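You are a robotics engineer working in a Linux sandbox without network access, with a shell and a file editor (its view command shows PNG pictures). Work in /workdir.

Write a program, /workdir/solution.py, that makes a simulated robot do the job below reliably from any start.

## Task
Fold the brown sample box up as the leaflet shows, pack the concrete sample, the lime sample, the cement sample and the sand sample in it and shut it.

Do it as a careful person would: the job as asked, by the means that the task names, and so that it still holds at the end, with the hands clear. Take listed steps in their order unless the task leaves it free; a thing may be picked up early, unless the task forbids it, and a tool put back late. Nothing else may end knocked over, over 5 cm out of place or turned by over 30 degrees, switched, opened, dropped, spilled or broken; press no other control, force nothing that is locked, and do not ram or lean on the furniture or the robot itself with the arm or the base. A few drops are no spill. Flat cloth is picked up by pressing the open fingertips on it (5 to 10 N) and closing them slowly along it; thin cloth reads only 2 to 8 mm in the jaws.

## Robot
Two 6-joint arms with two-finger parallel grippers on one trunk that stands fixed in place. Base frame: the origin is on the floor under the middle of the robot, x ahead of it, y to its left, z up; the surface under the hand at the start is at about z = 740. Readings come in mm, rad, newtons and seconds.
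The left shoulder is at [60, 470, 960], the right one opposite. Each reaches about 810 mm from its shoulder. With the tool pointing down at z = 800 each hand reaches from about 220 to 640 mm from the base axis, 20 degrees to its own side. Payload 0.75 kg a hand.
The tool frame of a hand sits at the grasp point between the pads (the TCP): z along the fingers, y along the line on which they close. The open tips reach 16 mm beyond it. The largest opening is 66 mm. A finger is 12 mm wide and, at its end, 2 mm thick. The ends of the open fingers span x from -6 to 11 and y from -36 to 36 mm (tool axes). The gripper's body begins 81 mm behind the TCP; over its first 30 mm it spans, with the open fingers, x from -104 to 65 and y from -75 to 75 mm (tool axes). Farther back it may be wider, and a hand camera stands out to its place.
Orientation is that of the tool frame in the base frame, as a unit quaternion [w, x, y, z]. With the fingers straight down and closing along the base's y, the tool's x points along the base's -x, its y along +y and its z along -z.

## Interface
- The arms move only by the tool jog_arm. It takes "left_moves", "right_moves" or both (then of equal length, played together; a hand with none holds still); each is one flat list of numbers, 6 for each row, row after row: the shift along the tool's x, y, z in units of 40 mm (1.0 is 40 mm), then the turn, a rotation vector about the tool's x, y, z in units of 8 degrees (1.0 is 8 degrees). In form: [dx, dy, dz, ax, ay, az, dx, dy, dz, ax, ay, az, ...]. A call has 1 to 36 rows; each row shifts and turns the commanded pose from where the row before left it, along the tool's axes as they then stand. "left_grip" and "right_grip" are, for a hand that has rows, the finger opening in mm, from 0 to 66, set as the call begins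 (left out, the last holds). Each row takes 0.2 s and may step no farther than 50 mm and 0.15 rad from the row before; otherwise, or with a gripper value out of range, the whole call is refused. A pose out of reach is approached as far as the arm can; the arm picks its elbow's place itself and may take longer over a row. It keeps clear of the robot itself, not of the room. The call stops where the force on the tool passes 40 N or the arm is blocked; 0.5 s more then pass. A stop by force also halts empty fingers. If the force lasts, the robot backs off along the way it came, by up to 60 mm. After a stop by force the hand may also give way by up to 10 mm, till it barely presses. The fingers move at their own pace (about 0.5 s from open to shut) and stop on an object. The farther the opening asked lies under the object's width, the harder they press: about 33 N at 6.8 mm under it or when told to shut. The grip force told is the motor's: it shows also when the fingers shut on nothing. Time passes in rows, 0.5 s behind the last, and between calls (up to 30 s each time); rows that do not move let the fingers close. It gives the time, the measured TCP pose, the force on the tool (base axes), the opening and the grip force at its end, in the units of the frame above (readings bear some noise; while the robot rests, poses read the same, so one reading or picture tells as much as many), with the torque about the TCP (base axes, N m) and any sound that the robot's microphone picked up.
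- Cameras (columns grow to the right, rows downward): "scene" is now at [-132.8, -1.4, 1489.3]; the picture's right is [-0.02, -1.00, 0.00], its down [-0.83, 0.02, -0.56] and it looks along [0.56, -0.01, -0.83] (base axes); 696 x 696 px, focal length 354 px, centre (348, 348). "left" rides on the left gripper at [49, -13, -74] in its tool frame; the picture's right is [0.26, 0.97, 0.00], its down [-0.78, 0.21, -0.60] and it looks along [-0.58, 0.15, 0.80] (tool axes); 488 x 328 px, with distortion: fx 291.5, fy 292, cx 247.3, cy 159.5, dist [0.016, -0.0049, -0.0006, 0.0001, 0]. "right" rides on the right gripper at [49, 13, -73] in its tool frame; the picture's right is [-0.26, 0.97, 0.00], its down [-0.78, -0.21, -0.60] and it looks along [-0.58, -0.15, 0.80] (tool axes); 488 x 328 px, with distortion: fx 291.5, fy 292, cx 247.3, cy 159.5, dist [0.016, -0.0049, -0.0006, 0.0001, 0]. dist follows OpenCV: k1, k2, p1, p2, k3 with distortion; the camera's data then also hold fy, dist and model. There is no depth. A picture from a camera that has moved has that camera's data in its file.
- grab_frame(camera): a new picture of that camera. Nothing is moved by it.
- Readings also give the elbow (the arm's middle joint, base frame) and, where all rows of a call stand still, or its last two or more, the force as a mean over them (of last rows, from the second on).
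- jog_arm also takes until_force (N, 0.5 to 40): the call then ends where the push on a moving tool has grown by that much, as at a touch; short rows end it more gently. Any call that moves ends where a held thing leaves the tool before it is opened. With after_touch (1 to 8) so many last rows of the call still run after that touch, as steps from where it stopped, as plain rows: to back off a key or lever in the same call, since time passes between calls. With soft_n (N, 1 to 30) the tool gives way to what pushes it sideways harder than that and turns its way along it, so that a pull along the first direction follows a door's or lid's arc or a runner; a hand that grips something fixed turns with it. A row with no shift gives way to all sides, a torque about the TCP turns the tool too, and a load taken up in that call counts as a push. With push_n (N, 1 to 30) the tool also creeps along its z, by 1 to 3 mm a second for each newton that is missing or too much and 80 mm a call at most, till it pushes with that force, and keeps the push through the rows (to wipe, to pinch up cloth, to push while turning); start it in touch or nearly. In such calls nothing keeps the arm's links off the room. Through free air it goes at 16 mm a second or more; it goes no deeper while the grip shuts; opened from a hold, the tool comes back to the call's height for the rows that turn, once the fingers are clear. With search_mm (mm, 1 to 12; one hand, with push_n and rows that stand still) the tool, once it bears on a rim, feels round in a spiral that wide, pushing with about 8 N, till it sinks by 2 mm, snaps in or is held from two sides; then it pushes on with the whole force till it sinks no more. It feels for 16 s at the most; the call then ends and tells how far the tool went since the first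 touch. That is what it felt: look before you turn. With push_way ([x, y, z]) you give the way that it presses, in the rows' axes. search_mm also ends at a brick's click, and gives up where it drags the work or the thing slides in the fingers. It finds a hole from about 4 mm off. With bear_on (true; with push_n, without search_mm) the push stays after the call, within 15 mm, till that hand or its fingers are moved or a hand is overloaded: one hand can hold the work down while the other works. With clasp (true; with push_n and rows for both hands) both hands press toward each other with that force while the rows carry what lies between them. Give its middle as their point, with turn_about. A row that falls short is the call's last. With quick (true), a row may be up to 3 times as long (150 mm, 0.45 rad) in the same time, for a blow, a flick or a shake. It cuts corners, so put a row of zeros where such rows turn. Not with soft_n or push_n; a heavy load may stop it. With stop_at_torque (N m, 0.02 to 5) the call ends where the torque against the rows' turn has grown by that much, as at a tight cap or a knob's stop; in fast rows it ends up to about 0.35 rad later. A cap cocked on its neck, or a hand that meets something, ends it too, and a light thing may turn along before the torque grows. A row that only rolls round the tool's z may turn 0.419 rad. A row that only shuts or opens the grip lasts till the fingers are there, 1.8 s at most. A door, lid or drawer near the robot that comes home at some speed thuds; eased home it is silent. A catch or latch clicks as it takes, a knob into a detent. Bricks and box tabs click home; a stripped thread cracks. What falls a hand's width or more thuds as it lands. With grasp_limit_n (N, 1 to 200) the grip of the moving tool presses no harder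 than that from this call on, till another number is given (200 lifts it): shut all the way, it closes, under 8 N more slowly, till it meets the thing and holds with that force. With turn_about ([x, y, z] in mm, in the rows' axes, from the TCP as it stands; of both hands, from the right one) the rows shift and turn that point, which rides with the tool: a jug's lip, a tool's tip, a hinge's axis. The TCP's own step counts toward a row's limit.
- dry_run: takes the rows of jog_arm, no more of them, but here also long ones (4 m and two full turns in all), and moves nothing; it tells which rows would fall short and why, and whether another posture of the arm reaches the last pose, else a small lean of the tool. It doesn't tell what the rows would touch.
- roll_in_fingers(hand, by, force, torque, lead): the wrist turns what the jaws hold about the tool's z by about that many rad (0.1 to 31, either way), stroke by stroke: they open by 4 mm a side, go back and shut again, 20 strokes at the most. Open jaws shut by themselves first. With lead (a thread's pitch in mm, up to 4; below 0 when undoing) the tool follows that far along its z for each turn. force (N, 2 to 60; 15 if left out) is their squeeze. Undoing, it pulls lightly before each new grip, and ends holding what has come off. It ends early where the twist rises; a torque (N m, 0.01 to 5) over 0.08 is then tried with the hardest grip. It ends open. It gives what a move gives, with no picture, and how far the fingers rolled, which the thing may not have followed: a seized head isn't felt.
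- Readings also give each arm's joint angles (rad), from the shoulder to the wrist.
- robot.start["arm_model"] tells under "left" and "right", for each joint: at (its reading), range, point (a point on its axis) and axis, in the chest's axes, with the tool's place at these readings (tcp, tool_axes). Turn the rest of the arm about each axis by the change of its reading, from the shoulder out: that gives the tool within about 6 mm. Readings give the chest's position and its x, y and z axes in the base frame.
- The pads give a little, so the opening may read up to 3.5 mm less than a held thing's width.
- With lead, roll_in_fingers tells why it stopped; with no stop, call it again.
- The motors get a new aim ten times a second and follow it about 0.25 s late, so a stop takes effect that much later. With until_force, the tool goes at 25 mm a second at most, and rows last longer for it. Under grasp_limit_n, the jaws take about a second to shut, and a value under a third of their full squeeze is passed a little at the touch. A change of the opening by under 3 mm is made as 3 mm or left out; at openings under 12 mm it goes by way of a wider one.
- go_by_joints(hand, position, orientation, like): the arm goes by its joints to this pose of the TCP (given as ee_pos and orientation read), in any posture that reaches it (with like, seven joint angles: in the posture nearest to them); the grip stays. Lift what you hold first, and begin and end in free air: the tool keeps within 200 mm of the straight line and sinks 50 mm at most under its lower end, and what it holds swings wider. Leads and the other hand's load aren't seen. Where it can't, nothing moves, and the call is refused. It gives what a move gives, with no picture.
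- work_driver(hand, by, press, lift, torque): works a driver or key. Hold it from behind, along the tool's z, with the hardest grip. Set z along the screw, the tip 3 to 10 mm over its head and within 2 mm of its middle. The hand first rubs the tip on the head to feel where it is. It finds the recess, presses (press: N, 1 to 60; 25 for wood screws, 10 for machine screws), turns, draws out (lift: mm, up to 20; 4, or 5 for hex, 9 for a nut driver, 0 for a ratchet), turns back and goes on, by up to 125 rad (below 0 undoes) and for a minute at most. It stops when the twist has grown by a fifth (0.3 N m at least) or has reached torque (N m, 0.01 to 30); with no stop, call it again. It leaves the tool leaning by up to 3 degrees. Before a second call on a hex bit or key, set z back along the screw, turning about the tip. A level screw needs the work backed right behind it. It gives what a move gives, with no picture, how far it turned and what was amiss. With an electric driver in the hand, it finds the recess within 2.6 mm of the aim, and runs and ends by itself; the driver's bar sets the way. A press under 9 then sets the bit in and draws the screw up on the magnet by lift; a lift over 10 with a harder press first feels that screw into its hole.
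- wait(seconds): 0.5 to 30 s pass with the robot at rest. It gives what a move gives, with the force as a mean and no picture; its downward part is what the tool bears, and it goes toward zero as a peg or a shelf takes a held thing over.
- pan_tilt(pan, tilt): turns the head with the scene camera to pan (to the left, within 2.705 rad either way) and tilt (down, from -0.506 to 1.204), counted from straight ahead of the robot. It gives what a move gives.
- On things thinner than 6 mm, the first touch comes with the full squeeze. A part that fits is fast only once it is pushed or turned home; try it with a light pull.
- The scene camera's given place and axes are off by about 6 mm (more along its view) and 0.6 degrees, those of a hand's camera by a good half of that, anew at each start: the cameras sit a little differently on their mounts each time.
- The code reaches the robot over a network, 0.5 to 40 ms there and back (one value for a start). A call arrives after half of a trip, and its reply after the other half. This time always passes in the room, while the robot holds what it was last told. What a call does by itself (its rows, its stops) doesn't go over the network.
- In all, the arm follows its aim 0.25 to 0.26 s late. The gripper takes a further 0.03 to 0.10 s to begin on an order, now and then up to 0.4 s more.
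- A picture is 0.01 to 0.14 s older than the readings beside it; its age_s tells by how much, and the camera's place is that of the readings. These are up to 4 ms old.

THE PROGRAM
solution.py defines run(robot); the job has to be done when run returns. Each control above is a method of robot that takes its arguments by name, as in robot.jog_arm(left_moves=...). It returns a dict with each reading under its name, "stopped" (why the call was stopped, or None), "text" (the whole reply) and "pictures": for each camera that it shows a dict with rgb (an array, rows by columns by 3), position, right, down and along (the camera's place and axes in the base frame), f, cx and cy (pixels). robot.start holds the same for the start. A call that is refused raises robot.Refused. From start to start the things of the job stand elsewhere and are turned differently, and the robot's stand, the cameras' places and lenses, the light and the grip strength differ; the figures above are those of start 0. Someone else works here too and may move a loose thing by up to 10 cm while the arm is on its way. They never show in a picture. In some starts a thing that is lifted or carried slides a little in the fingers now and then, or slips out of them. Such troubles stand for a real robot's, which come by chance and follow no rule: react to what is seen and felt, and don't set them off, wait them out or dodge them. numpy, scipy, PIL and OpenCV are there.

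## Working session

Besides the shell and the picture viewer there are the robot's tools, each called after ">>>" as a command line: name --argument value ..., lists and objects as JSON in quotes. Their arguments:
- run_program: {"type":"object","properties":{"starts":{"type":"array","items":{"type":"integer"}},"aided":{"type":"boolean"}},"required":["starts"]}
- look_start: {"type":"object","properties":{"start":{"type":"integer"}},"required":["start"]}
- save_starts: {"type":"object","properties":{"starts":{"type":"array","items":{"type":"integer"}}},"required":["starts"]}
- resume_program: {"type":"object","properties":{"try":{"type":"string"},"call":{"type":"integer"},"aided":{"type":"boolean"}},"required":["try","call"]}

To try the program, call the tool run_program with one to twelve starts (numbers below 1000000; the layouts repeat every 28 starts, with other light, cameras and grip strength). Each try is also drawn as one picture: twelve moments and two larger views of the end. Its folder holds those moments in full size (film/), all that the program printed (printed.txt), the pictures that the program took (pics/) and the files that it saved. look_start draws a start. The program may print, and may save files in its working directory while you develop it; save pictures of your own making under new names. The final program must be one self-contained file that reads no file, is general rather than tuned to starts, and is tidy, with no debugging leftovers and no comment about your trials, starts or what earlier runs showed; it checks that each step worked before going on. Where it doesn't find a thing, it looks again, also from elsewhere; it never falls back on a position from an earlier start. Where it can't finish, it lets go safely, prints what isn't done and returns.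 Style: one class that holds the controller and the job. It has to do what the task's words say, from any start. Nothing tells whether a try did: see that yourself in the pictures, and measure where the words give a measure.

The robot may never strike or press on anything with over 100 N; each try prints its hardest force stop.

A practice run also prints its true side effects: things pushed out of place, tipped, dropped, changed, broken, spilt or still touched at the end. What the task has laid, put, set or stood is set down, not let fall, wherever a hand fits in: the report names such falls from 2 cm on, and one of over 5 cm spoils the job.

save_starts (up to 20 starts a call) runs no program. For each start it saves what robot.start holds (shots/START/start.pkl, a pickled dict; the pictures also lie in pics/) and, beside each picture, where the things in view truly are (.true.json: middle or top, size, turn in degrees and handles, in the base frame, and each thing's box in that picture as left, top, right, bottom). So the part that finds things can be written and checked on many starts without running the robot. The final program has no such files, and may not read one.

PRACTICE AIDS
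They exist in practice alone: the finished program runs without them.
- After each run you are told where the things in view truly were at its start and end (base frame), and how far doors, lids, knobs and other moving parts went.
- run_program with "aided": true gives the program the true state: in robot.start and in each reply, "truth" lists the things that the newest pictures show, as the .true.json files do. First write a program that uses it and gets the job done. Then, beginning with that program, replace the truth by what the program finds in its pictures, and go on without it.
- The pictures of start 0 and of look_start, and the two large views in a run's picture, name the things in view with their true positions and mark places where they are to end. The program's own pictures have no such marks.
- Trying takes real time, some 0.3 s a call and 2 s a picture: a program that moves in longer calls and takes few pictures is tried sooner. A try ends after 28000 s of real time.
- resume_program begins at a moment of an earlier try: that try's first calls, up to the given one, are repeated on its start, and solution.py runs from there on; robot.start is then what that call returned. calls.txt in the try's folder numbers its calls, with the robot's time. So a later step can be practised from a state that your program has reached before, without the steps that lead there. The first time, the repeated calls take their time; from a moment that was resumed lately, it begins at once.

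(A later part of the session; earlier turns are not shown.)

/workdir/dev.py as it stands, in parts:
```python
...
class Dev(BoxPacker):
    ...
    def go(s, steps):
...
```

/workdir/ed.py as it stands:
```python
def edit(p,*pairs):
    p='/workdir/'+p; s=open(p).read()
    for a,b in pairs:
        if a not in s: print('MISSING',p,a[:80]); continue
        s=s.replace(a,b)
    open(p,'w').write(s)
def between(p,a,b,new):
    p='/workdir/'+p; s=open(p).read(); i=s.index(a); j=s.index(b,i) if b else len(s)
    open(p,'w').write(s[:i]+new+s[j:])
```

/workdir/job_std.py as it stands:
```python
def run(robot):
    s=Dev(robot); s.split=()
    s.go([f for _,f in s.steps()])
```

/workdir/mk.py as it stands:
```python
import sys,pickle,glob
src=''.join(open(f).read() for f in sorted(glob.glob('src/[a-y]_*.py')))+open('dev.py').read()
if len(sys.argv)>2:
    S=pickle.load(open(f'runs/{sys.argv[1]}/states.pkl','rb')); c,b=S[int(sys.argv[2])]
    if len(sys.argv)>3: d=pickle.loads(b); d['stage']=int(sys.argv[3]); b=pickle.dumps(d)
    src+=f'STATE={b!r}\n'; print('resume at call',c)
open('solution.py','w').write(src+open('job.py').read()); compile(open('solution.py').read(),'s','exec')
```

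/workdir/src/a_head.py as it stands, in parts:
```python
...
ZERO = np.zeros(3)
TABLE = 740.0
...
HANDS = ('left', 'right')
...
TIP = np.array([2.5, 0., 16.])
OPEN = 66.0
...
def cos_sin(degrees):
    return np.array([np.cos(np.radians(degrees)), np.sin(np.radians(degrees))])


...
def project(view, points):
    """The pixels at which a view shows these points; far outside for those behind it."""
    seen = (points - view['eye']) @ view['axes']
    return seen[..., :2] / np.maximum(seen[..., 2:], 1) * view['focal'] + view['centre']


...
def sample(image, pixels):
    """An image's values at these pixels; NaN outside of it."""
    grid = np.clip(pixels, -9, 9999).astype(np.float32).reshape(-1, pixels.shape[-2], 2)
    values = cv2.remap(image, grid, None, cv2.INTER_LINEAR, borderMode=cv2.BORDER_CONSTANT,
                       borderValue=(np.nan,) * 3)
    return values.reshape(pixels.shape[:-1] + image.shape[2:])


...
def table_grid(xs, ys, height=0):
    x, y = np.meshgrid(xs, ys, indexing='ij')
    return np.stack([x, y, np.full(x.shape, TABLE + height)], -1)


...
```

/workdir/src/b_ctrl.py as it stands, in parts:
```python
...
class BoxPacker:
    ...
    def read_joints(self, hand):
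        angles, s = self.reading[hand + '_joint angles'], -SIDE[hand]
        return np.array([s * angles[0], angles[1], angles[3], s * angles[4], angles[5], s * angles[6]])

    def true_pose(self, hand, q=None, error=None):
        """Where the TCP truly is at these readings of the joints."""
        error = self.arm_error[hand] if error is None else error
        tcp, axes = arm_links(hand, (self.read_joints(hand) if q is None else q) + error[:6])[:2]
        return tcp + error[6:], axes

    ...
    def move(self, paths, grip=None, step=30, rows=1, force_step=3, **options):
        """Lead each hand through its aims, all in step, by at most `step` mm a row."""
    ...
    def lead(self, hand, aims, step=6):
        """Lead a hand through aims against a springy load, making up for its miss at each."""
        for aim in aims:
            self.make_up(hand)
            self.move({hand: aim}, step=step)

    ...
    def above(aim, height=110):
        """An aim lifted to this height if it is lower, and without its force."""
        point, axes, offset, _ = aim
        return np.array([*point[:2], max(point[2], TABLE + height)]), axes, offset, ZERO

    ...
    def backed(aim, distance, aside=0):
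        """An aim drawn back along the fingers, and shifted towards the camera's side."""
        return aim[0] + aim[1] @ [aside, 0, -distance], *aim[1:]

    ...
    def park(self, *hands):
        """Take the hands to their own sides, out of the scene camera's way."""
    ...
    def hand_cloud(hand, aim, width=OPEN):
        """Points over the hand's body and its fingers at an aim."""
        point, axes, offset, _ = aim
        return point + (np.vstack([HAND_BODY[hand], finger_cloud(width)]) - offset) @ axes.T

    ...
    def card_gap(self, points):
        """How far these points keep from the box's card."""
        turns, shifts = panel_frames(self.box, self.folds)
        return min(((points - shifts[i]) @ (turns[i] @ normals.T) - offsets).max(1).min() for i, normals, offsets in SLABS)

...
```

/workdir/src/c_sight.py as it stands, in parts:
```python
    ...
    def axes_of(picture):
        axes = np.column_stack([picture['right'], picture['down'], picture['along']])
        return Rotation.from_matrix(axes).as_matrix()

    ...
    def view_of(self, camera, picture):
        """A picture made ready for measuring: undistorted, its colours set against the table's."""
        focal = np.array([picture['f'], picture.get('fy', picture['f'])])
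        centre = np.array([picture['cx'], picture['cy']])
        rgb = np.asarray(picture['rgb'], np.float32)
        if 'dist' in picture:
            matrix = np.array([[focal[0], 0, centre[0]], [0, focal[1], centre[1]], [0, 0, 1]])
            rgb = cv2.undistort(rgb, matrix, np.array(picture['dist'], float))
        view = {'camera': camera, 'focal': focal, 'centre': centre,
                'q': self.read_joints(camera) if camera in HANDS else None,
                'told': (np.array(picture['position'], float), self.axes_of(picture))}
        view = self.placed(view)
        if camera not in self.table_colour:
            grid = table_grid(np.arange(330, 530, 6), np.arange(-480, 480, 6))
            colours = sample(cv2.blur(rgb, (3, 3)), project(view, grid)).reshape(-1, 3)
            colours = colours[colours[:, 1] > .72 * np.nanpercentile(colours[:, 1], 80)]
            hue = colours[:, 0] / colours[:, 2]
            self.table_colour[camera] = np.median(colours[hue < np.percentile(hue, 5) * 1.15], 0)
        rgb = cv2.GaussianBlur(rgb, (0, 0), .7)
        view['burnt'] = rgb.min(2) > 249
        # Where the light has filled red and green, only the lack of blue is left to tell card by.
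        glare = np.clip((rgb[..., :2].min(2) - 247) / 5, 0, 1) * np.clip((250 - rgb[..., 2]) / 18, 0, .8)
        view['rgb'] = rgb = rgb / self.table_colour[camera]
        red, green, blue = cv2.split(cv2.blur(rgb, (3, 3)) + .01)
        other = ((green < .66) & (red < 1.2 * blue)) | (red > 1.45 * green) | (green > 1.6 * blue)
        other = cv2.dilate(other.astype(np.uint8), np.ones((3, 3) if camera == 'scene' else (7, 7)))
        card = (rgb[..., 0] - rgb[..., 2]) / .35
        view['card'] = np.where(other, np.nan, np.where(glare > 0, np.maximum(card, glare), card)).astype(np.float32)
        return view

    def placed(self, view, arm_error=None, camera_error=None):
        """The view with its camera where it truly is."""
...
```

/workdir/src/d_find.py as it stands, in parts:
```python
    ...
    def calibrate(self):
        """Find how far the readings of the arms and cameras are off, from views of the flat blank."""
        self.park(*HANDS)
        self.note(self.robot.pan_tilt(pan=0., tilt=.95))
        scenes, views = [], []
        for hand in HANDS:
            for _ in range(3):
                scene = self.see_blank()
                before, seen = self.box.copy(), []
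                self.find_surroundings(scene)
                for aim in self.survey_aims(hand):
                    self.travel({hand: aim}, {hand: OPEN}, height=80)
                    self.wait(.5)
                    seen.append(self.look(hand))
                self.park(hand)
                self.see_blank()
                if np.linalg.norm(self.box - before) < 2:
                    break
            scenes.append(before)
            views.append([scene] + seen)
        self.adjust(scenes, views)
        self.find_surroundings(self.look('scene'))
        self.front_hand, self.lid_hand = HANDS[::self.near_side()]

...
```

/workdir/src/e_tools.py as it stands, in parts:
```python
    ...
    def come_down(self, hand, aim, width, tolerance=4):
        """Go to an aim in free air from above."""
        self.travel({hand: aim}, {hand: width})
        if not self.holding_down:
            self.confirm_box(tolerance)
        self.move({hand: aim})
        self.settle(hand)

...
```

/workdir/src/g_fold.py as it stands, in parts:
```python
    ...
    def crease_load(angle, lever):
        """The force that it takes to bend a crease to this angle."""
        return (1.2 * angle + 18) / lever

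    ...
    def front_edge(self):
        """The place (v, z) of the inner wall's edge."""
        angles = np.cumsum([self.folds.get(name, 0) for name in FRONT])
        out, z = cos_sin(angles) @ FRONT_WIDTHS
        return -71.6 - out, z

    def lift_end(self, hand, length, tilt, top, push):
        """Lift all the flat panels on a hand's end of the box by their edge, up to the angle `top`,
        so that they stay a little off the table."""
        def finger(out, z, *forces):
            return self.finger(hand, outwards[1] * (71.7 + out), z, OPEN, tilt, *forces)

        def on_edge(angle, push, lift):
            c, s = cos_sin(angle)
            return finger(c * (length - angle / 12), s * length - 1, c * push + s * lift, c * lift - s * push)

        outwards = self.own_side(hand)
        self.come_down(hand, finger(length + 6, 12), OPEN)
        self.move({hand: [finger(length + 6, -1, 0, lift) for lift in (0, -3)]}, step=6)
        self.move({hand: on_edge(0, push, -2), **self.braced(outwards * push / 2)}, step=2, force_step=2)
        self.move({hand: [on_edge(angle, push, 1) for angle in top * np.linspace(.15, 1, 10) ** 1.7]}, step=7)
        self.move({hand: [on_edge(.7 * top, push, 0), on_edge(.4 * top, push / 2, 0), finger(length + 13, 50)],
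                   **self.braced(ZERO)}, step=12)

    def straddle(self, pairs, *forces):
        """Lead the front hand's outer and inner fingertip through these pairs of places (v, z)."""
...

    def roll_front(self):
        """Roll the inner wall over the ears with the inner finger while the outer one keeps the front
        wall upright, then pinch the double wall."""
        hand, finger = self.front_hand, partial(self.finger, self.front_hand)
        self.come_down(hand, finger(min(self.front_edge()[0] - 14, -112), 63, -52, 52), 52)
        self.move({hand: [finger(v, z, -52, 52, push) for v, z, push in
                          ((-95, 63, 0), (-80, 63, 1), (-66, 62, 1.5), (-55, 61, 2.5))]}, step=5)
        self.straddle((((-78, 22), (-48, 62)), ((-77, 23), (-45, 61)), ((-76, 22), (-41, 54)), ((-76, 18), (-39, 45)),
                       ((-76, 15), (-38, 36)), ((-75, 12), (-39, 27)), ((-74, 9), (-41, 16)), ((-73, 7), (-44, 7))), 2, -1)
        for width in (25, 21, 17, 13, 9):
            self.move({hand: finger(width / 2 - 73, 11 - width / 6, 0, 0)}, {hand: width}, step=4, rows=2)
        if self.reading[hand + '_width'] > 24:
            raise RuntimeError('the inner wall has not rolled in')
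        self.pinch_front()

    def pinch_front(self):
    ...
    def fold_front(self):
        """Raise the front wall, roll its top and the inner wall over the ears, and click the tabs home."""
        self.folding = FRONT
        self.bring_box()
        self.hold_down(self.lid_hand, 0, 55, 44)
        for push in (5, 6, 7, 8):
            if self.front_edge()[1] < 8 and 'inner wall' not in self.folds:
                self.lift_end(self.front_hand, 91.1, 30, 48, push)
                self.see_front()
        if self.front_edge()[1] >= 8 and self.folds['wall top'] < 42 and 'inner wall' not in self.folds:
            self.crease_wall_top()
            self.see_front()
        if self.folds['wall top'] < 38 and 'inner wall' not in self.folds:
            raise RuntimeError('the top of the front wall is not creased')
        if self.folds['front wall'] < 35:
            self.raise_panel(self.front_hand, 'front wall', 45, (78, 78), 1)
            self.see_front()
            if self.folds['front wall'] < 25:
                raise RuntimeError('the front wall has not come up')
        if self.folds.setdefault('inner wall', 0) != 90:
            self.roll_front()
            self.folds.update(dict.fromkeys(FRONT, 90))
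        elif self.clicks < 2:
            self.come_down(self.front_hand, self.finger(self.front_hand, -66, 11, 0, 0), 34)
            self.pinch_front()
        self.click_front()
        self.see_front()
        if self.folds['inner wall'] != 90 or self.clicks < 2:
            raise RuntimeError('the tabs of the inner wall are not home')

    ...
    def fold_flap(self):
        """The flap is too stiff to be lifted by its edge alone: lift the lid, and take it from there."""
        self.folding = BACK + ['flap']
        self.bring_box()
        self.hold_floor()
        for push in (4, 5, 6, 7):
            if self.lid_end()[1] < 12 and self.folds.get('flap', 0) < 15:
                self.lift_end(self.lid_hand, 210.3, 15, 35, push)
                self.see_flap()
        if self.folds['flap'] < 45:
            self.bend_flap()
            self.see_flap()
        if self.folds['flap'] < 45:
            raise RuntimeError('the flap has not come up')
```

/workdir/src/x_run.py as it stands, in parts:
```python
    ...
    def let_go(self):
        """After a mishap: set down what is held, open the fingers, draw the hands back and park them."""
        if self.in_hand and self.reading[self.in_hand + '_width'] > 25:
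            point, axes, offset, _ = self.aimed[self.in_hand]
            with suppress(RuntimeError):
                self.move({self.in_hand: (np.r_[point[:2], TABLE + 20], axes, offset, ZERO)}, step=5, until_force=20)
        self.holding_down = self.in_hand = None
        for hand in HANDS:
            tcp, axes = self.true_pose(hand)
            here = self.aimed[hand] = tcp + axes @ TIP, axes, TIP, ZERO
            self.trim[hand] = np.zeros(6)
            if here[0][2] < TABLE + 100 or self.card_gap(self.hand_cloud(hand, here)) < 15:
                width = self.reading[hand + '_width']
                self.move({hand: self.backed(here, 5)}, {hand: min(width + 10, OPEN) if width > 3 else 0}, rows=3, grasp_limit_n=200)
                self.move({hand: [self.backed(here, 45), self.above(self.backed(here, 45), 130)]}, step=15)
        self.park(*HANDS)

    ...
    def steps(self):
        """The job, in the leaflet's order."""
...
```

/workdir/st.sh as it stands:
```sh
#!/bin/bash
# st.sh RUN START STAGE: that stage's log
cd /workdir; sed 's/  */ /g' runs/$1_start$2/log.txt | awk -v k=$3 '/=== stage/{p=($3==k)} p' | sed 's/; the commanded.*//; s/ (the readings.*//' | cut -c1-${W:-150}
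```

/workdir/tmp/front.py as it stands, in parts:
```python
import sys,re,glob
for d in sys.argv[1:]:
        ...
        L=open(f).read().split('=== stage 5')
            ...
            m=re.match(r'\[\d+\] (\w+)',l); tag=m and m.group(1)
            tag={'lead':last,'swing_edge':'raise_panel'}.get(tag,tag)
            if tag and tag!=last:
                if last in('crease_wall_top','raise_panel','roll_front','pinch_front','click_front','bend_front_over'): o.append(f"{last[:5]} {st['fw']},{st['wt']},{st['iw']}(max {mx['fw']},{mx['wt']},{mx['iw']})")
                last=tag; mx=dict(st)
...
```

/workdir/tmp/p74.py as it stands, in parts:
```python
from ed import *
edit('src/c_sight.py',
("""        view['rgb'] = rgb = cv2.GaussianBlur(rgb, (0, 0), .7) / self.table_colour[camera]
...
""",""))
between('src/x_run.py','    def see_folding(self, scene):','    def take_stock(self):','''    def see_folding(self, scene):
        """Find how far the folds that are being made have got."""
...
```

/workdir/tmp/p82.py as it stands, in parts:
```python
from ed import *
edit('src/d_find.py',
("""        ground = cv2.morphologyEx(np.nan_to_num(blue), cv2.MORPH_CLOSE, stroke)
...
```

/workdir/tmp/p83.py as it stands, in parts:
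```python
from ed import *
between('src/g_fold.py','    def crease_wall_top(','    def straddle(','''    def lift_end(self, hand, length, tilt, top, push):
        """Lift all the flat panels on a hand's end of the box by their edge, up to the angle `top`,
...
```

```bash
cd /workdir && cat > tmp/p84.py <<'E'
from ed import *
between('src/c_sight.py', "        view = {'camera': camera, 'focal'", "        view['burnt']", '''        view = self.placed({'camera': camera, 'raw': rgb, 'focal': focal, 'centre': centre,
                            'q': self.read_joints(camera) if camera in HANDS else None,
                            'told': (np.array(picture['position'], float), self.axes_of(picture))})
        if camera not in self.table_colour:
            self.learn_table([view])
        return self.graded(view)

    def learn_table(self, views):
        """Take the table's colour from views of one camera: the lighter and least red of what lies ahead."""
        grid = table_grid(np.arange(330, 530, 6), np.arange(-480, 480, 6))
        colours = np.vstack([sample(cv2.blur(view['raw'], (3, 3)), project(view, grid)).reshape(-1, 3) for view in views])
        colours = colours[colours[:, 1] > .72 * np.nanpercentile(colours[:, 1], 80)]
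        hue = colours[:, 0] / colours[:, 2]
        self.table_colour[views[0]['camera']] = np.median(colours[hue < np.percentile(hue, 5) * 1.15], 0)

    def graded(self, view):
        """The view with its colours set against the table's, and a map of how far each pixel is card."""
        camera, rgb = view['camera'], cv2.GaussianBlur(view['raw'], (0, 0), .7)
''')
edit('src/c_sight.py', ('"""A picture made ready for measuring: undistorted, its colours set against the table\'s."""', '"""A picture made ready for measuring."""'))
edit('src/d_find.py', ("            scenes.append(before)\n            views.append([scene] + seen)", "            self.learn_table(seen)\n            scenes.append(before)\n            views.append([scene, *map(self.graded, seen)])"))
between('src/x_run.py', "        self.holding_down = self.in_hand = None\n", "        self.park(*HANDS)\n\n    def see_folding", '''        holder = self.holding_down and self.holding_down[0]
        self.holding_down = self.in_hand = None
        for hand in sorted(HANDS, key=lambda hand: hand == holder):
            tcp, axes = self.true_pose(hand)
            here = self.aimed[hand] = tcp + axes @ TIP, axes, TIP, ZERO
            self.trim[hand] = np.zeros(6)
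            if here[0][2] < TABLE + 100 or self.card_gap(self.hand_cloud(hand, here)) < 15:
                width = self.reading[hand + '_width']
                for distance, more in ((5, 10), (20, 10), (25, OPEN)):
                    self.move({hand: self.backed(here, distance)}, {hand: min(width + more, OPEN) * (width > 3)},
                              rows=3, grasp_limit_n=200)
                self.move({hand: [self.backed(here, 45), self.above(self.backed(here, 45), 130)]}, step=15)
''')
between('src/g_fold.py', "    def roll_front(self):", "        for width in (25, 21", '''    def roll_front(self):
        """Stand the front wall up with the outer finger. Then roll the inner wall over the ears with the
        inner one, and pinch the double wall. Bent over any sooner, it would drag the ears along."""
        hand, finger = self.front_hand, partial(self.finger, self.front_hand)

        def under(angle):
            (c, s), load = cos_sin(angle), 1.2 * self.crease_load(angle, 28)
            return finger(-71.6 - 28 * c - 2 * s, 28 * s - 2 * c + 1.5, OPEN, 58, load * s, load * c)

        self.come_down(hand, finger(min(self.front_edge()[0], -108) - 12, 14, OPEN, 58), OPEN)
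        self.move({hand: [finger(-100, 14, OPEN, 58), under(50), under(65)]}, step=5)
        self.lead(hand, [under(80), under(90), under(92)])
        self.straddle((((-73, 26), (-44, 69)), ((-73, 24), (-41, 60)), ((-73, 21), (-39, 52)), ((-73, 18), (-38, 44)),
                       ((-73, 15), (-38, 36)), ((-73, 12), (-39, 27)), ((-73, 9), (-41, 16)), ((-73, 7), (-44, 7))), 4, -1)
''')
edit('src/g_fold.py', ("""        for push in (5, 6, 7, 8):
            if self.front_edge()[1] < 8 and 'inner wall' not in self.folds:
                self.lift_end(self.front_hand, 91.1, 30, 48, push)""", """        for push in (3, 4, 5, 6, 7):
            if self.front_edge()[1] < 8 and 'inner wall' not in self.folds:
                self.lift_end(self.front_hand, 91.1, 0, 48, push)"""))
E
PYTHONPATH=. python3 tmp/p84.py && sed -n 10,55p src/c_sight.py && cat > job.py <<'E'
def run(robot):
    s=Dev(robot); s.split=(); s.tries=1
    s.go([f for _,f in s.steps()][:6])
E
python3 mk.py 080_start32 5
```

```text
        self.note(reply)
        return self.view_of(camera, reply['pictures'][camera])

    def view_of(self, camera, picture):
        """A picture made ready for measuring."""
        focal = np.array([picture['f'], picture.get('fy', picture['f'])])
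        centre = np.array([picture['cx'], picture['cy']])
        rgb = np.asarray(picture['rgb'], np.float32)
        if 'dist' in picture:
            matrix = np.array([[focal[0], 0, centre[0]], [0, focal[1], centre[1]], [0, 0, 1]])
            rgb = cv2.undistort(rgb, matrix, np.array(picture['dist'], float))
        view = self.placed({'camera': camera, 'raw': rgb, 'focal': focal, 'centre': centre,
                            'q': self.read_joints(camera) if camera in HANDS else None,
                            'told': (np.array(picture['position'], float), self.axes_of(picture))})
        if camera not in self.table_colour:
            self.learn_table([view])
        return self.graded(view)

    def learn_table(self, views):
        """Take the table's colour from views of one camera: the lighter and least red of what lies ahead."""
        grid = table_grid(np.arange(330, 530, 6), np.arange(-480, 480, 6))
        colours = np.vstack([sample(cv2.blur(view['raw'], (3, 3)), project(view, grid)).reshape(-1, 3) for view in views])
        colours = colours[colours[:, 1] > .72 * np.nanpercentile(colours[:, 1], 80)]
        hue = colours[:, 0] / colours[:, 2]
        self.table_colour[views[0]['camera']] = np.median(colours[hue < np.percentile(hue, 5) * 1.15], 0)

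    def graded(self, view):
        """The view with its colours set against the table's, and a map of how far each pixel is card."""
        camera, rgb = view['camera'], cv2.GaussianBlur(view['raw'], (0, 0), .7)
        view['burnt'] = rgb.min(2) > 249
        # Where the light has filled red and green, only the lack of blue is left to tell card by.
        glare = np.clip((rgb[..., :2].min(2) - 247) / 5, 0, 1) * np.clip((250 - rgb[..., 2]) / 18, 0, .8)
        view['rgb'] = rgb = rgb / self.table_colour[camera]
        red, green, blue = cv2.split(cv2.blur(rgb, (3, 3)) + .01)
        other = ((green < .66) & (red < 1.2 * blue)) | (red > 1.45 * green) | (green > 1.6 * blue)
        other = cv2.dilate(other.astype(np.uint8), np.ones((3, 3) if camera == 'scene' else (7, 7)))
        card = (rgb[..., 0] - rgb[..., 2]) / .35
        view['card'] = np.where(other, np.nan, np.where(glare > 0, np.maximum(card, glare), card)).astype(np.float32)
        return view

    def placed(self, view, arm_error=None, camera_error=None):
        """The view with its camera where it truly is."""
        camera = view['camera']
        error = self.camera_error[camera] if camera_error is None else camera_error
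        eye, axes = view['told']
        if camera in HANDS:
resume at call 296
```

>>> resume_program --try "080_start32" --call 296 --aided true

```text
start 32: the program ran to its end; ended at 761 s after 76 calls; force stops 0; side effects: none; picture: runs/082_start32/film.png
truly, at the start (base frame, mm): brown sample box middle [364.0, 51.0, 741.0], turned -173.0 degrees; concrete sample middle [325.0, -304.0, 754.0], turned 103.0 degrees; brown sample box inside top [365.0, 49.0, 743.0], turned -173.0 degrees; lime sample middle [300.0, 296.0, 756.0], turned -30.0 degrees; cement sample middle [280.0, -420.0, 756.0], turned 143.0 degrees; sand sample middle [547.0, 325.0, 756.0], turned -169.0 degrees; brown sample box wall top middle [349.0, 168.0, 741.0], turned to -0.0 degrees (shut 90.0, open 0.0); brown sample box front wall middle [352.0, 143.0, 741.0], turned to -0.0 degrees (shut 90.0, open 0.0); brown sample box inner wall middle [346.0, 192.0, 741.0], turned to 0.0 degrees (shut 90.0, open 0.0); brown sample box right front ear middle [240.0, 131.0, 741.0], turned to -0.0 degrees (shut 90.0, open 0.0); brown sample box right lid wing middle [286.0, -145.0, 741.0], turned to 0.0 degrees (shut 90.0, open 0.0); brown sample box lid middle [388.0, -129.0, 741.0], turned to 0.0 degrees (shut 90.0, open 0.0); brown sample box right side middle [252.0, 36.0, 741.0], turned to 0.0 degrees (shut 90.0, open 0.0); brown sample box left front ear middle [464.0, 160.0, 741.0], turned to -0.0 degrees (shut 90.0, open 0.0); brown sample box back wall middle [377.0, -42.0, 741.0], turned to -0.0 degrees (shut 90.0, open 0.0); brown sample box right back ear middle [264.0, -56.0, 741.0], turned to 0.0 degrees (shut 90.0, open 0.0)
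truly, at the end (base frame, mm): brown sample box middle [408.0, 63.0, 741.0], turned 180.0 degrees; concrete sample middle [325.0, -304.0, 754.0], turned 103.0 degrees; brown sample box inside top [408.0, 61.0, 743.0], turned 180.0 degrees; lime sample middle [296.0, 349.0, 756.0], turned -28.0 degrees; cement sample middle [280.0, -420.0, 756.0], turned 143.0 degrees; sand sample middle [547.0, 325.0, 756.0], turned -169.0 degrees; brown sample box inner wall middle [409.0, 205.0, 743.0], turned to -0.2 degrees (shut 90.0, open 0.0); brown sample box lid flap middle [407.0, -202.0, 742.0], turned to 0.0 degrees (shut 90.0, open 0.0); brown sample box wall top middle [408.0, 181.0, 742.0], turned to 2.4 degrees (shut 90.0, open 0.0); brown sample box right front ear middle [341.0, 134.0, 766.0], turned to 84.9 degrees (shut 90.0, open 0.0); brown sample box front wall middle [408.0, 156.0, 742.0], turned to 0.5 degrees (shut 90.0, open 0.0)
truly, parts that move: brown sample box wall top turns from 90 (shut) to 0 (open) degrees: -0 at the start, -0.5 to 2.4 on the way, 2.4 at the end; brown sample box front wall turns from 90 (shut) to 0 (open) degrees: -0 at the start, -0.1 to 0.9 on the way, 0.5 at the end; brown sample box inner wall turns from 90 (shut) to 0 (open) degrees: 0 at the start, -0.6 to 0.8 on the way, -0.2 at the end; brown sample box right front ear turns from 90 (shut) to 0 (open) degrees: -0 at the start, -0 to 85 on the way, 84.9 at the end; brown sample box right lid wing turns from 90 (shut) to 0 (open) degrees: 0 at the start, 0 to 0.2 on the way, 0.1 at the end; brown sample box lid turns from 90 (shut) to 0 (open) degrees: 0 at the start, -0.4 to 0 on the way, -0 at the end; brown sample box right side turns from 90 (shut) to 0 (open) degrees: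 0 at the start, 0 to 84.3 on the way, 84.2 at the end; brown sample box left front ear turns from 90 (shut) to 0 (open) degrees: -0 at the start, -0 to 84.1 on the way, 84 at the end
```

```bash
cd /workdir && W=170 ./st.sh 082 32 5 | grep -v "^track"
```

```text
=== stage 5 after call 296
[638] lift_off l(3,-51,26)e(0,-1,-2)w0 box(408,66,180.0,t0) 
[652] bear_down r(-1,53,3)e(-1,-2,0)w0F(-1,-2,26) box(409,67,180.0,t0) 
[660] lift_end l(1,-169,3)e(1,0,4)F(4,-6,16) 
[661] lift_end l(0,-164,3)e(0,-1,4)F(5,-11,13) r(-1,54,4)e(-2,-2,1)w0F(1,2,29) 
[665] lift_end l(10,-117,63)e(10,13,-3)F(-1,2,-4) wt=1 
[667] lift_end l(2,-177,47)e(2,-1,-3) r(-1,54,4)e(-2,-2,1)w0F(1,-1,26) 
travel box(410,67,180.0,t0) 
[680] lift_end l(0,-168,3)e(0,0,4)F(3,-5,19) 
[681] lift_end l(0,-162,3)e(0,1,4)F(5,-14,13) r(0,55,4)e(-2,-1,1)w0F(2,2,24) box(410,66,180.0,t0) 
[684] lift_end l(14,-114,64)e(14,16,-3)F(1,0,-3) wt=-0 
[686] lift_end l(3,-176,49)e(3,0,-1) r(0,55,4)e(-2,-1,1)w0F(-3,-3,26) 
[699] lift_end l(0,-169,3)e(0,0,4)F(3,-4,17) 
[700] lift_end l(1,-162,2)e(1,1,3)F(8,-17,13) r(0,55,4)e(-2,-1,1)w0F(-1,3,23) 
[704] lift_end l(14,-111,63)e(14,19,-4)F(0,0,-4) 
[706] lift_end l(1,-176,47)e(1,0,-3) r(0,55,4)e(-2,-1,1)w0F(0,-2,26) 
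[719] lift_end l(-1,-171,3)e(-1,-2,4)F(4,-3,16) wt=1 
[721] lift_end l(0,-162,2)e(0,1,3)F(7,-18,11) r(0,55,3)e(-1,-1,0)w0F(1,5,24) 
[724] lift_end l(15,-109,63)e(15,21,-4)F(2,-2,-3) 
[726] lift_end l(-1,-179,47)e(-1,-3,-3) r(0,56,3)e(-2,0,0)w0F(0,-2,23) 
travel box(410,65,180.0,t0) 
[739] lift_end l(0,-168,3)e(0,1,4)F(6,-7,19) 
[741] lift_end l(0,-162,2)e(0,1,3)F(9,-24,16) r(0,55,3)e(-2,0,0)w0F(-1,4,25) 
[744] lift_end l(21,-103,59)e(21,27,-8)F(0,0,-4) wt=2 
[746] lift_end l(0,-175,45)e(0,0,-5) r(0,55,4)e(-2,0,1)w0F(-2,-5,23) 
TROUBLE fold_front RuntimeError('the top of the front wall is not creased')
[753] let_go r(1,52,8)e(1,-3,-2)w0 box(409,64,180.0,t0) 
[754] let_go r(5,64,14)e(4,-1,-7)w0 box(408,63,180.0,t0) 
[755] let_go r(3,68,18)e(2,0,-8)w0 
[757] let_go r(2,80,124)e(1,-1,-6)w0 
GAVE UP the top of the front wall is not creased
```

```bash
cd /workdir && cat > tmp/p85.py <<'E'
from ed import *
edit('src/g_fold.py', ("""        def finger(out, z, *forces):
            return self.finger(hand, outwards[1] * (71.7 + out), z, OPEN, tilt, *forces)
""", """        def finger(out, z, *forces, angle=0):
            return self.finger(hand, outwards[1] * (71.7 + out), z, OPEN, max(15 - 1.1 * angle, least_tilt), *forces)
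"""), ("def lift_end(self, hand, length, tilt, top, push):", "def lift_end(self, hand, length, top, least_tilt, push):"),
("c * push + s * lift, c * lift - s * push)\n\n        outwards", "c * push + s * lift, c * lift - s * push, angle=angle)\n\n        outwards"),
("91.1, 0, 48, push", "91.1, 48, -6, push"), ("210.3, 15, 35, push", "210.3, 35, 15, push"))
E
PYTHONPATH=. python3 tmp/p85.py && python3 mk.py 080_start32 5
```

```text
resume at call 296
```

>>> resume_program --try "080_start32" --call 296 --aided true

```text
start 32: the program ran to its end; ended at 882 s after 160 calls; force stops 0; side effects: none; picture: runs/083_start32/film.png
truly, at the start (base frame, mm): brown sample box middle [364.0, 51.0, 741.0], turned -173.0 degrees; concrete sample middle [325.0, -304.0, 754.0], turned 103.0 degrees; brown sample box inside top [365.0, 49.0, 743.0], turned -173.0 degrees; lime sample middle [300.0, 296.0, 756.0], turned -30.0 degrees; cement sample middle [280.0, -420.0, 756.0], turned 143.0 degrees; sand sample middle [547.0, 325.0, 756.0], turned -169.0 degrees; brown sample box wall top middle [349.0, 168.0, 741.0], turned to -0.0 degrees (shut 90.0, open 0.0); brown sample box front wall middle [352.0, 143.0, 741.0], turned to -0.0 degrees (shut 90.0, open 0.0); brown sample box inner wall middle [346.0, 192.0, 741.0], turned to 0.0 degrees (shut 90.0, open 0.0); brown sample box right front ear middle [240.0, 131.0, 741.0], turned to -0.0 degrees (shut 90.0, open 0.0); brown sample box right lid wing middle [286.0, -145.0, 741.0], turned to 0.0 degrees (shut 90.0, open 0.0); brown sample box lid middle [388.0, -129.0, 741.0], turned to 0.0 degrees (shut 90.0, open 0.0); brown sample box right side middle [252.0, 36.0, 741.0], turned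 to 0.0 degrees (shut 90.0, open 0.0); brown sample box left front ear middle [464.0, 160.0, 741.0], turned to -0.0 degrees (shut 90.0, open 0.0); brown sample box back wall middle [377.0, -42.0, 741.0], turned to -0.0 degrees (shut 90.0, open 0.0); brown sample box right back ear middle [264.0, -56.0, 741.0], turned to 0.0 degrees (shut 90.0, open 0.0)
truly, at the end (base frame, mm): brown sample box middle [410.0, 63.0, 742.0], turned 180.0 degrees; concrete sample middle [325.0, -304.0, 754.0], turned 103.0 degrees; brown sample box inside top [410.0, 61.0, 743.0], turned 180.0 degrees; lime sample middle [296.0, 349.0, 756.0], turned -28.0 degrees; cement sample middle [280.0, -420.0, 756.0], turned 143.0 degrees; sand sample middle [547.0, 325.0, 756.0], turned -169.0 degrees; brown sample box wall top middle [411.0, 131.0, 784.0], turned to 91.9 degrees (shut 90.0, open 0.0); brown sample box front wall middle [411.0, 135.0, 763.0], turned to 89.3 degrees (shut 90.0, open 0.0); brown sample box inner wall middle [411.0, 127.0, 763.0], turned to 87.1 degrees (shut 90.0, open 0.0); brown sample box right side middle [318.0, 64.0, 763.0], turned to 89.3 degrees (shut 90.0, open 0.0); brown sample box left side middle [502.0, 62.0, 763.0], turned to 89.3 degrees (shut 90.0, open 0.0); brown sample box right back ear middle [342.0, -5.0, 763.0], turned to 90.3 degrees (shut 90.0, open 0.0); brown sample box left back ear middle [477.0, -6.0, 763.0], turned to 89.4 degrees (shut 90.0, open 0.0); brown sample box back wall middle [409.0, -30.0, 742.0], turned to -0.1 degrees (shut 90.0, open 0.0); leaflet middle [701.0, 13.0, 873.0], turned -80.0 degrees; brown sample box lid flap middle [408.0, -202.0, 742.0], turned to 0.0 degrees (shut 90.0, open 0.0)
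truly, parts that move: brown sample box wall top turns from 90 (shut) to 0 (open) degrees: -0 at the start, -0.4 to 102.2 on the way, 91.9 at the end; brown sample box front wall turns from 90 (shut) to 0 (open) degrees: -0 at the start, -0.1 to 91.4 on the way, 89.3 at the end; brown sample box inner wall turns from 90 (shut) to 0 (open) degrees: 0 at the start, -1.5 to 98.8 on the way, 87.1 at the end; brown sample box right front ear turns from 90 (shut) to 0 (open) degrees: -0 at the start, -0 to 100.2 on the way, 89.5 at the end; brown sample box right lid wing turns from 90 (shut) to 0 (open) degrees: 0 at the start, 0 to 0.2 on the way, 0.2 at the end; brown sample box lid turns from 90 (shut) to 0 (open) degrees: 0 at the start, -0.4 to 0 on the way, -0.4 at the end; brown sample box right side turns from 90 (shut) to 0 (open) degrees: 0 at the start, 0 to 90.6 on the way, 89.3 at the end; brown sample box left front ear turns from 90 (shut) to 0 (open) degrees: -0 at the start, -0 to 100.4 on the way, 89.5 at the end
```

```bash
cd /workdir && W=170 ./st.sh 083 32 5 | grep -v "^track"
```

```text
=== stage 5 after call 296
[638] lift_off l(4,-51,26)e(1,0,-2)w0 box(408,66,180.0,t0) 
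[652] bear_down r(-1,53,4)e(-1,-2,1)w0F(0,-1,29) 
come_down box(409,66,180.0,t0) 
[659] lift_end l(1,-170,1)e(1,-1,2)F(-1,0,10) 
[660] lift_end l(1,-164,2)e(1,-1,3)F(5,-6,4) r(-1,54,3)e(-1,-1,0)w0F(2,3,28) 
[664] lift_end l(9,-119,63)e(9,11,-4)F(0,-1,-4) 
[666] lift_end l(-1,-179,49)e(-1,-3,-1) r(-2,53,5)e(-2,-2,2)w0F(0,0,27) 
[679] lift_end l(1,-167,1)e(1,1,2)F(2,-4,14) 
[680] lift_end l(0,-162,1)e(0,0,2)F(6,-12,9) r(-1,53,4)e(-1,-2,1)w0F(3,3,27) 
[683] lift_end l(14,-112,64)e(14,18,-3)F(1,-1,-3) fw=1 
[686] lift_end l(1,-174,51)e(1,2,1) r(-1,53,4)e(-1,-2,1)w0F(-1,-3,26) 
[698] lift_end l(3,-169,2)e(3,0,3)F(2,-2,19) 
[699] lift_end l(2,-162,2)e(2,1,3)F(7,-13,13) r(0,54,4)e(-1,-2,1)w0F(3,4,26) 
[703] lift_end l(15,-110,62)e(15,20,-4)F(2,-3,-2) wt=6 iw=-2 
[705] lift_end l(-2,-176,49)e(-2,0,-1) r(-1,54,4)e(-2,-1,1)w0F(0,-1,26) box(409,65,180.0,t0) 
[718] lift_end l(-2,-170,2)e(-2,-2,3)F(3,-2,13) 
[719] lift_end l(-1,-161,1)e(-1,2,2)F(5,-15,8) r(-1,54,3)e(-1,-1,0)w0F(1,7,27) fw=0 
[723] lift_end l(7,-117,63)e(7,13,-4)F(1,-5,-2) iw=11 wt=47 fw=27 
[725] lift_end l(-3,-180,49)e(-3,-5,-1) r(-1,54,4)e(-2,-1,1)w0F(2,0,26) iw=1 wt=22 fw=9 
[737] swing_edge l(0,-161,17)e(0,1,0) 
[739] swing_edge l(3,-151,18)e(3,2,1)F(5,-5,2) r(-1,54,3)e(-1,-1,0)w0F(-1,3,27) 
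[743] swing_edge l(4,-120,54)e(4,1,-5)F(-1,-1,-6) iw=5 wt=36 fw=33 
[745] straddle l(-4,-100,47)e(-4,-4,2)w54F(-1,1,3) fw=25 
[747] straddle l(-1,-107,26)e(-1,-2,0)w38F(-2,-1,3) wt=34 fw=23 
[748] straddle l(-1,-108,17)e(-1,-1,0)w30F(6,-6,3) 
[749] straddle l(-1,-110,13)e(-1,0,3)w23F(4,-7,4) wt=38 
[750] straddle l(0,-111,8)e(0,-1,3)w18F(6,-7,9) wt=63 iw=11 fw=8 
[751] straddle l(-1,-110,6)e(-1,1,1)w15F(7,-10,10) iw=5 wt=94 fw=-0 
[752] straddle l(-1,-111,6)e(-1,-1,1)w11F(6,-9,9) iw=4 wt=101 
wait3 wt=102 
[756] straddle l(0,-116,9)e(0,1,-3)w34 iw=2 wt=56 fw=7 
[758] straddle l(-1,-129,40)e(-1,-1,0)w55 
[761] straddle l(1,-127,84)e(1,1,-1)w55 
[775] swing_edge l(-1,-121,2)e(-1,1,0) fw=8 
[776] swing_edge l(1,-114,2)e(1,1,0)F(6,-11,4) r(0,53,3)e(-1,-1,0)w0F(1,3,26) fw=12 wt=60 
[780] swing_edge l(2,-97,24)e(2,2,-5)F(-2,-5,-5) wt=56 fw=52 
[782] raise_panel l(0,-155,17)e(0,2,-3) r(0,53,3)e(-1,-1,1)w0F(1,-2,25) fw=23 
[797] swing_edge l(-2,-121,9)e(-2,-2,1) 
[799] swing_edge l(0,-110,6)e(0,0,-1)F(5,-6,2) r(0,53,3)e(-2,0,0)w0F(-1,3,27) fw=25 
[802] swing_edge l(0,-86,28)e(0,2,-1)F(3,-8,-3) fw=69 
[803] lead l(1,-79,30)e(1,1,-3)F(-8,1,-5) fw=80 FE-=87 FE+=88 
[804] lead l(3,-81,30)e(3,-1,-2)F(-3,-2,-8) fw=78 
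[808] raise_panel l(1,-113,86)e(1,-1,-4) r(0,52,3)e(-1,-1,1)w0F(1,0,25) fw=40 FE-=84 FE+=85 
[821] roll_front l(1,-80,31)e(1,5,5)F(0,-5,-8) fw=78 FE-=87 FE+=87 S+=83 S-=81 
[822] lead l(1,-76,31)e(1,2,3)F(2,-5,-4) fw=85 FE-=91 FE+=89 
[823] lead l(0,-73,30)e(0,0,1)F(3,-9,0) wt=54 fw=91 FE-=99 FE+=97 
[823] lead l(0,-73,30)e(0,0,1)F(4,-10,3) FE+=100 
[824] straddle l(2,-59,47)e(2,-1,-1)w52F(5,-7,3) box(409,64,180.0,t0) fw=89 FE-=96 FE+=94 
[825] straddle l(1,-57,40)e(1,0,-2)w49F(2,-6,-2) wt=65 iw=4 fw=91 FE-=100 FE+=99 S-=83 
[826] straddle l(0,-56,38)e(0,0,2)w46F(2,-7,0) wt=68 iw=10 FE+=100 S+=84 S-=84 
[827] straddle l(-2,-55,35)e(-2,0,4)w44F(5,-10,4) wt=77 iw=12 S+=87 S-=87 
[829] straddle l(-5,-55,25)e(-5,0,-1)w40F(6,-10,9) box(410,64,180.0,t0) wt=97 iw=14 FE-=94 FE+=94 S-=90 S+=90 
[830] straddle l(-6,-57,23)e(-6,-1,3)w35F(3,-9,6) wt=99 iw=23 
[832] straddle l(-5,-57,14)e(-5,0,2)w32F(-5,-3,9) box(410,64,179.0,t0) iw=42 FE-=92 FE+=92 
[834] straddle l(6,-56,4)e(6,2,-3)w30F(0,-6,3) box(410,62,180.0,t0) iw=53 fw=88 wt=96 FE+=90 FE-=90 
[836] roll_front l(5,-60,4)e(5,1,-3)w25 box(411,62,180.0,t0) iw=61 
[838] roll_front l(5,-60,4)e(5,3,-3)w22 box(411,61,179.0,t0) iw=70 wt=90 
[839] roll_front l(5,-62,4)e(5,2,-4)w19 iw=86 wt=81 S-=90 
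[842] roll_front l(2,-67,5)e(2,-1,-4)w13 box(412,61,179.0,t0) fw=89 iw=98 S+=89 heard: click, click
[843] roll_front l(3,-67,5)e(3,2,-5)w10 box(411,61,179.0,t0) wt=83 
[844] pinch_front l(2,-67,8)e(2,1,-3)w15 iw=96 
[846] pinch_front l(4,-67,10)e(4,1,-1)w8 box(411,62,180.0,t1) fw=90 wt=84 
[848] pinch_front l(4,-67,8)e(4,1,-3)w8 box(411,62,180.0,t0) fw=90 
[849] pinch_front l(4,-67,9)e(4,1,-2)w9 
[850] pinch_front l(3,-67,9)e(3,1,-2)w9 
[852] pinch_front l(2,-68,9)e(2,0,-2)w24 
[853] pinch_front l(2,-69,78)e(2,0,-2)w24 
[855] lift_off r(-1,58,22)e(2,2,-6)w0 box(411,62,179.0,t0) 
[869] click_front l(-3,-63,49)e(-3,2,2)w40 
[870] click_front l(-2,-63,48)e(-2,2,2)w40F(2,-2,9) 
[871] click_front l(-1,-63,48)e(-1,2,2)w40F(-2,1,14) iw=95 
[872] click_front l(-2,-63,46)e(-2,2,0)w40F(-1,1,18) wt=91 iw=88 
[872] click_front l(-1,-63,46)e(-1,2,0)w40F(-3,1,22) 
[875] click_front l(0,-65,89)e(0,0,-1)w40 box(410,63,180.0,t0) wt=92 iw=87 
```

```bash
cd /workdir && sed -i 's/for push in (3, 4, 5, 6, 7):/for push in (5.5, 6.5, 7.5, 8.5):/' src/g_fold.py && cp job_std.py job.py && python3 mk.py && sed -i "s/tag={'lead':last,'swing_edge':'raise_panel'}.get(tag,tag)/tag={'lead':last,'swing_edge':last if last=='lift_end' else 'raise_panel','straddle':'kink' if last in ('lift_end','kink') else 'roll_front'}.get(tag,tag)/; s/if last in('crease_wall_top'/if last in('lift_end','kink'/; s/o\[:6\]/o[:7]/" tmp/front.py && python3 tmp/front.py 083; N=1 python3 mock.py 3 2>&1 | tail -3
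```

```text
083_start32 lift_ 33,36,5(max 33,47,11) | kink 7,56,2(max 33,102,11) | raise 40,56,2(max 80,60,2) | roll_ 89,83,98(max 91,99,98) | pinch 90,84,96(max 90,84,98)
3 t=1112 {'1travel q4': '1.34/-1.6', '2travel q4': '0.72/-1.8', '4travel q4': '0.86/1.7', '5roll_front q4': '0.89/-1.6', '5lead q4': '0.87/-1.6', '5straddle q4': '0.85/-1.6', '7travel q4': '0.82/1.7', '11settle q4': '0.79/-1.6', '11bear_down q4': '0.79/-1.7', '11lay_lid_over q4': '0.84/-1.6', '11travel q4': '1.30/1.8'} === stage 12 after call 540
```

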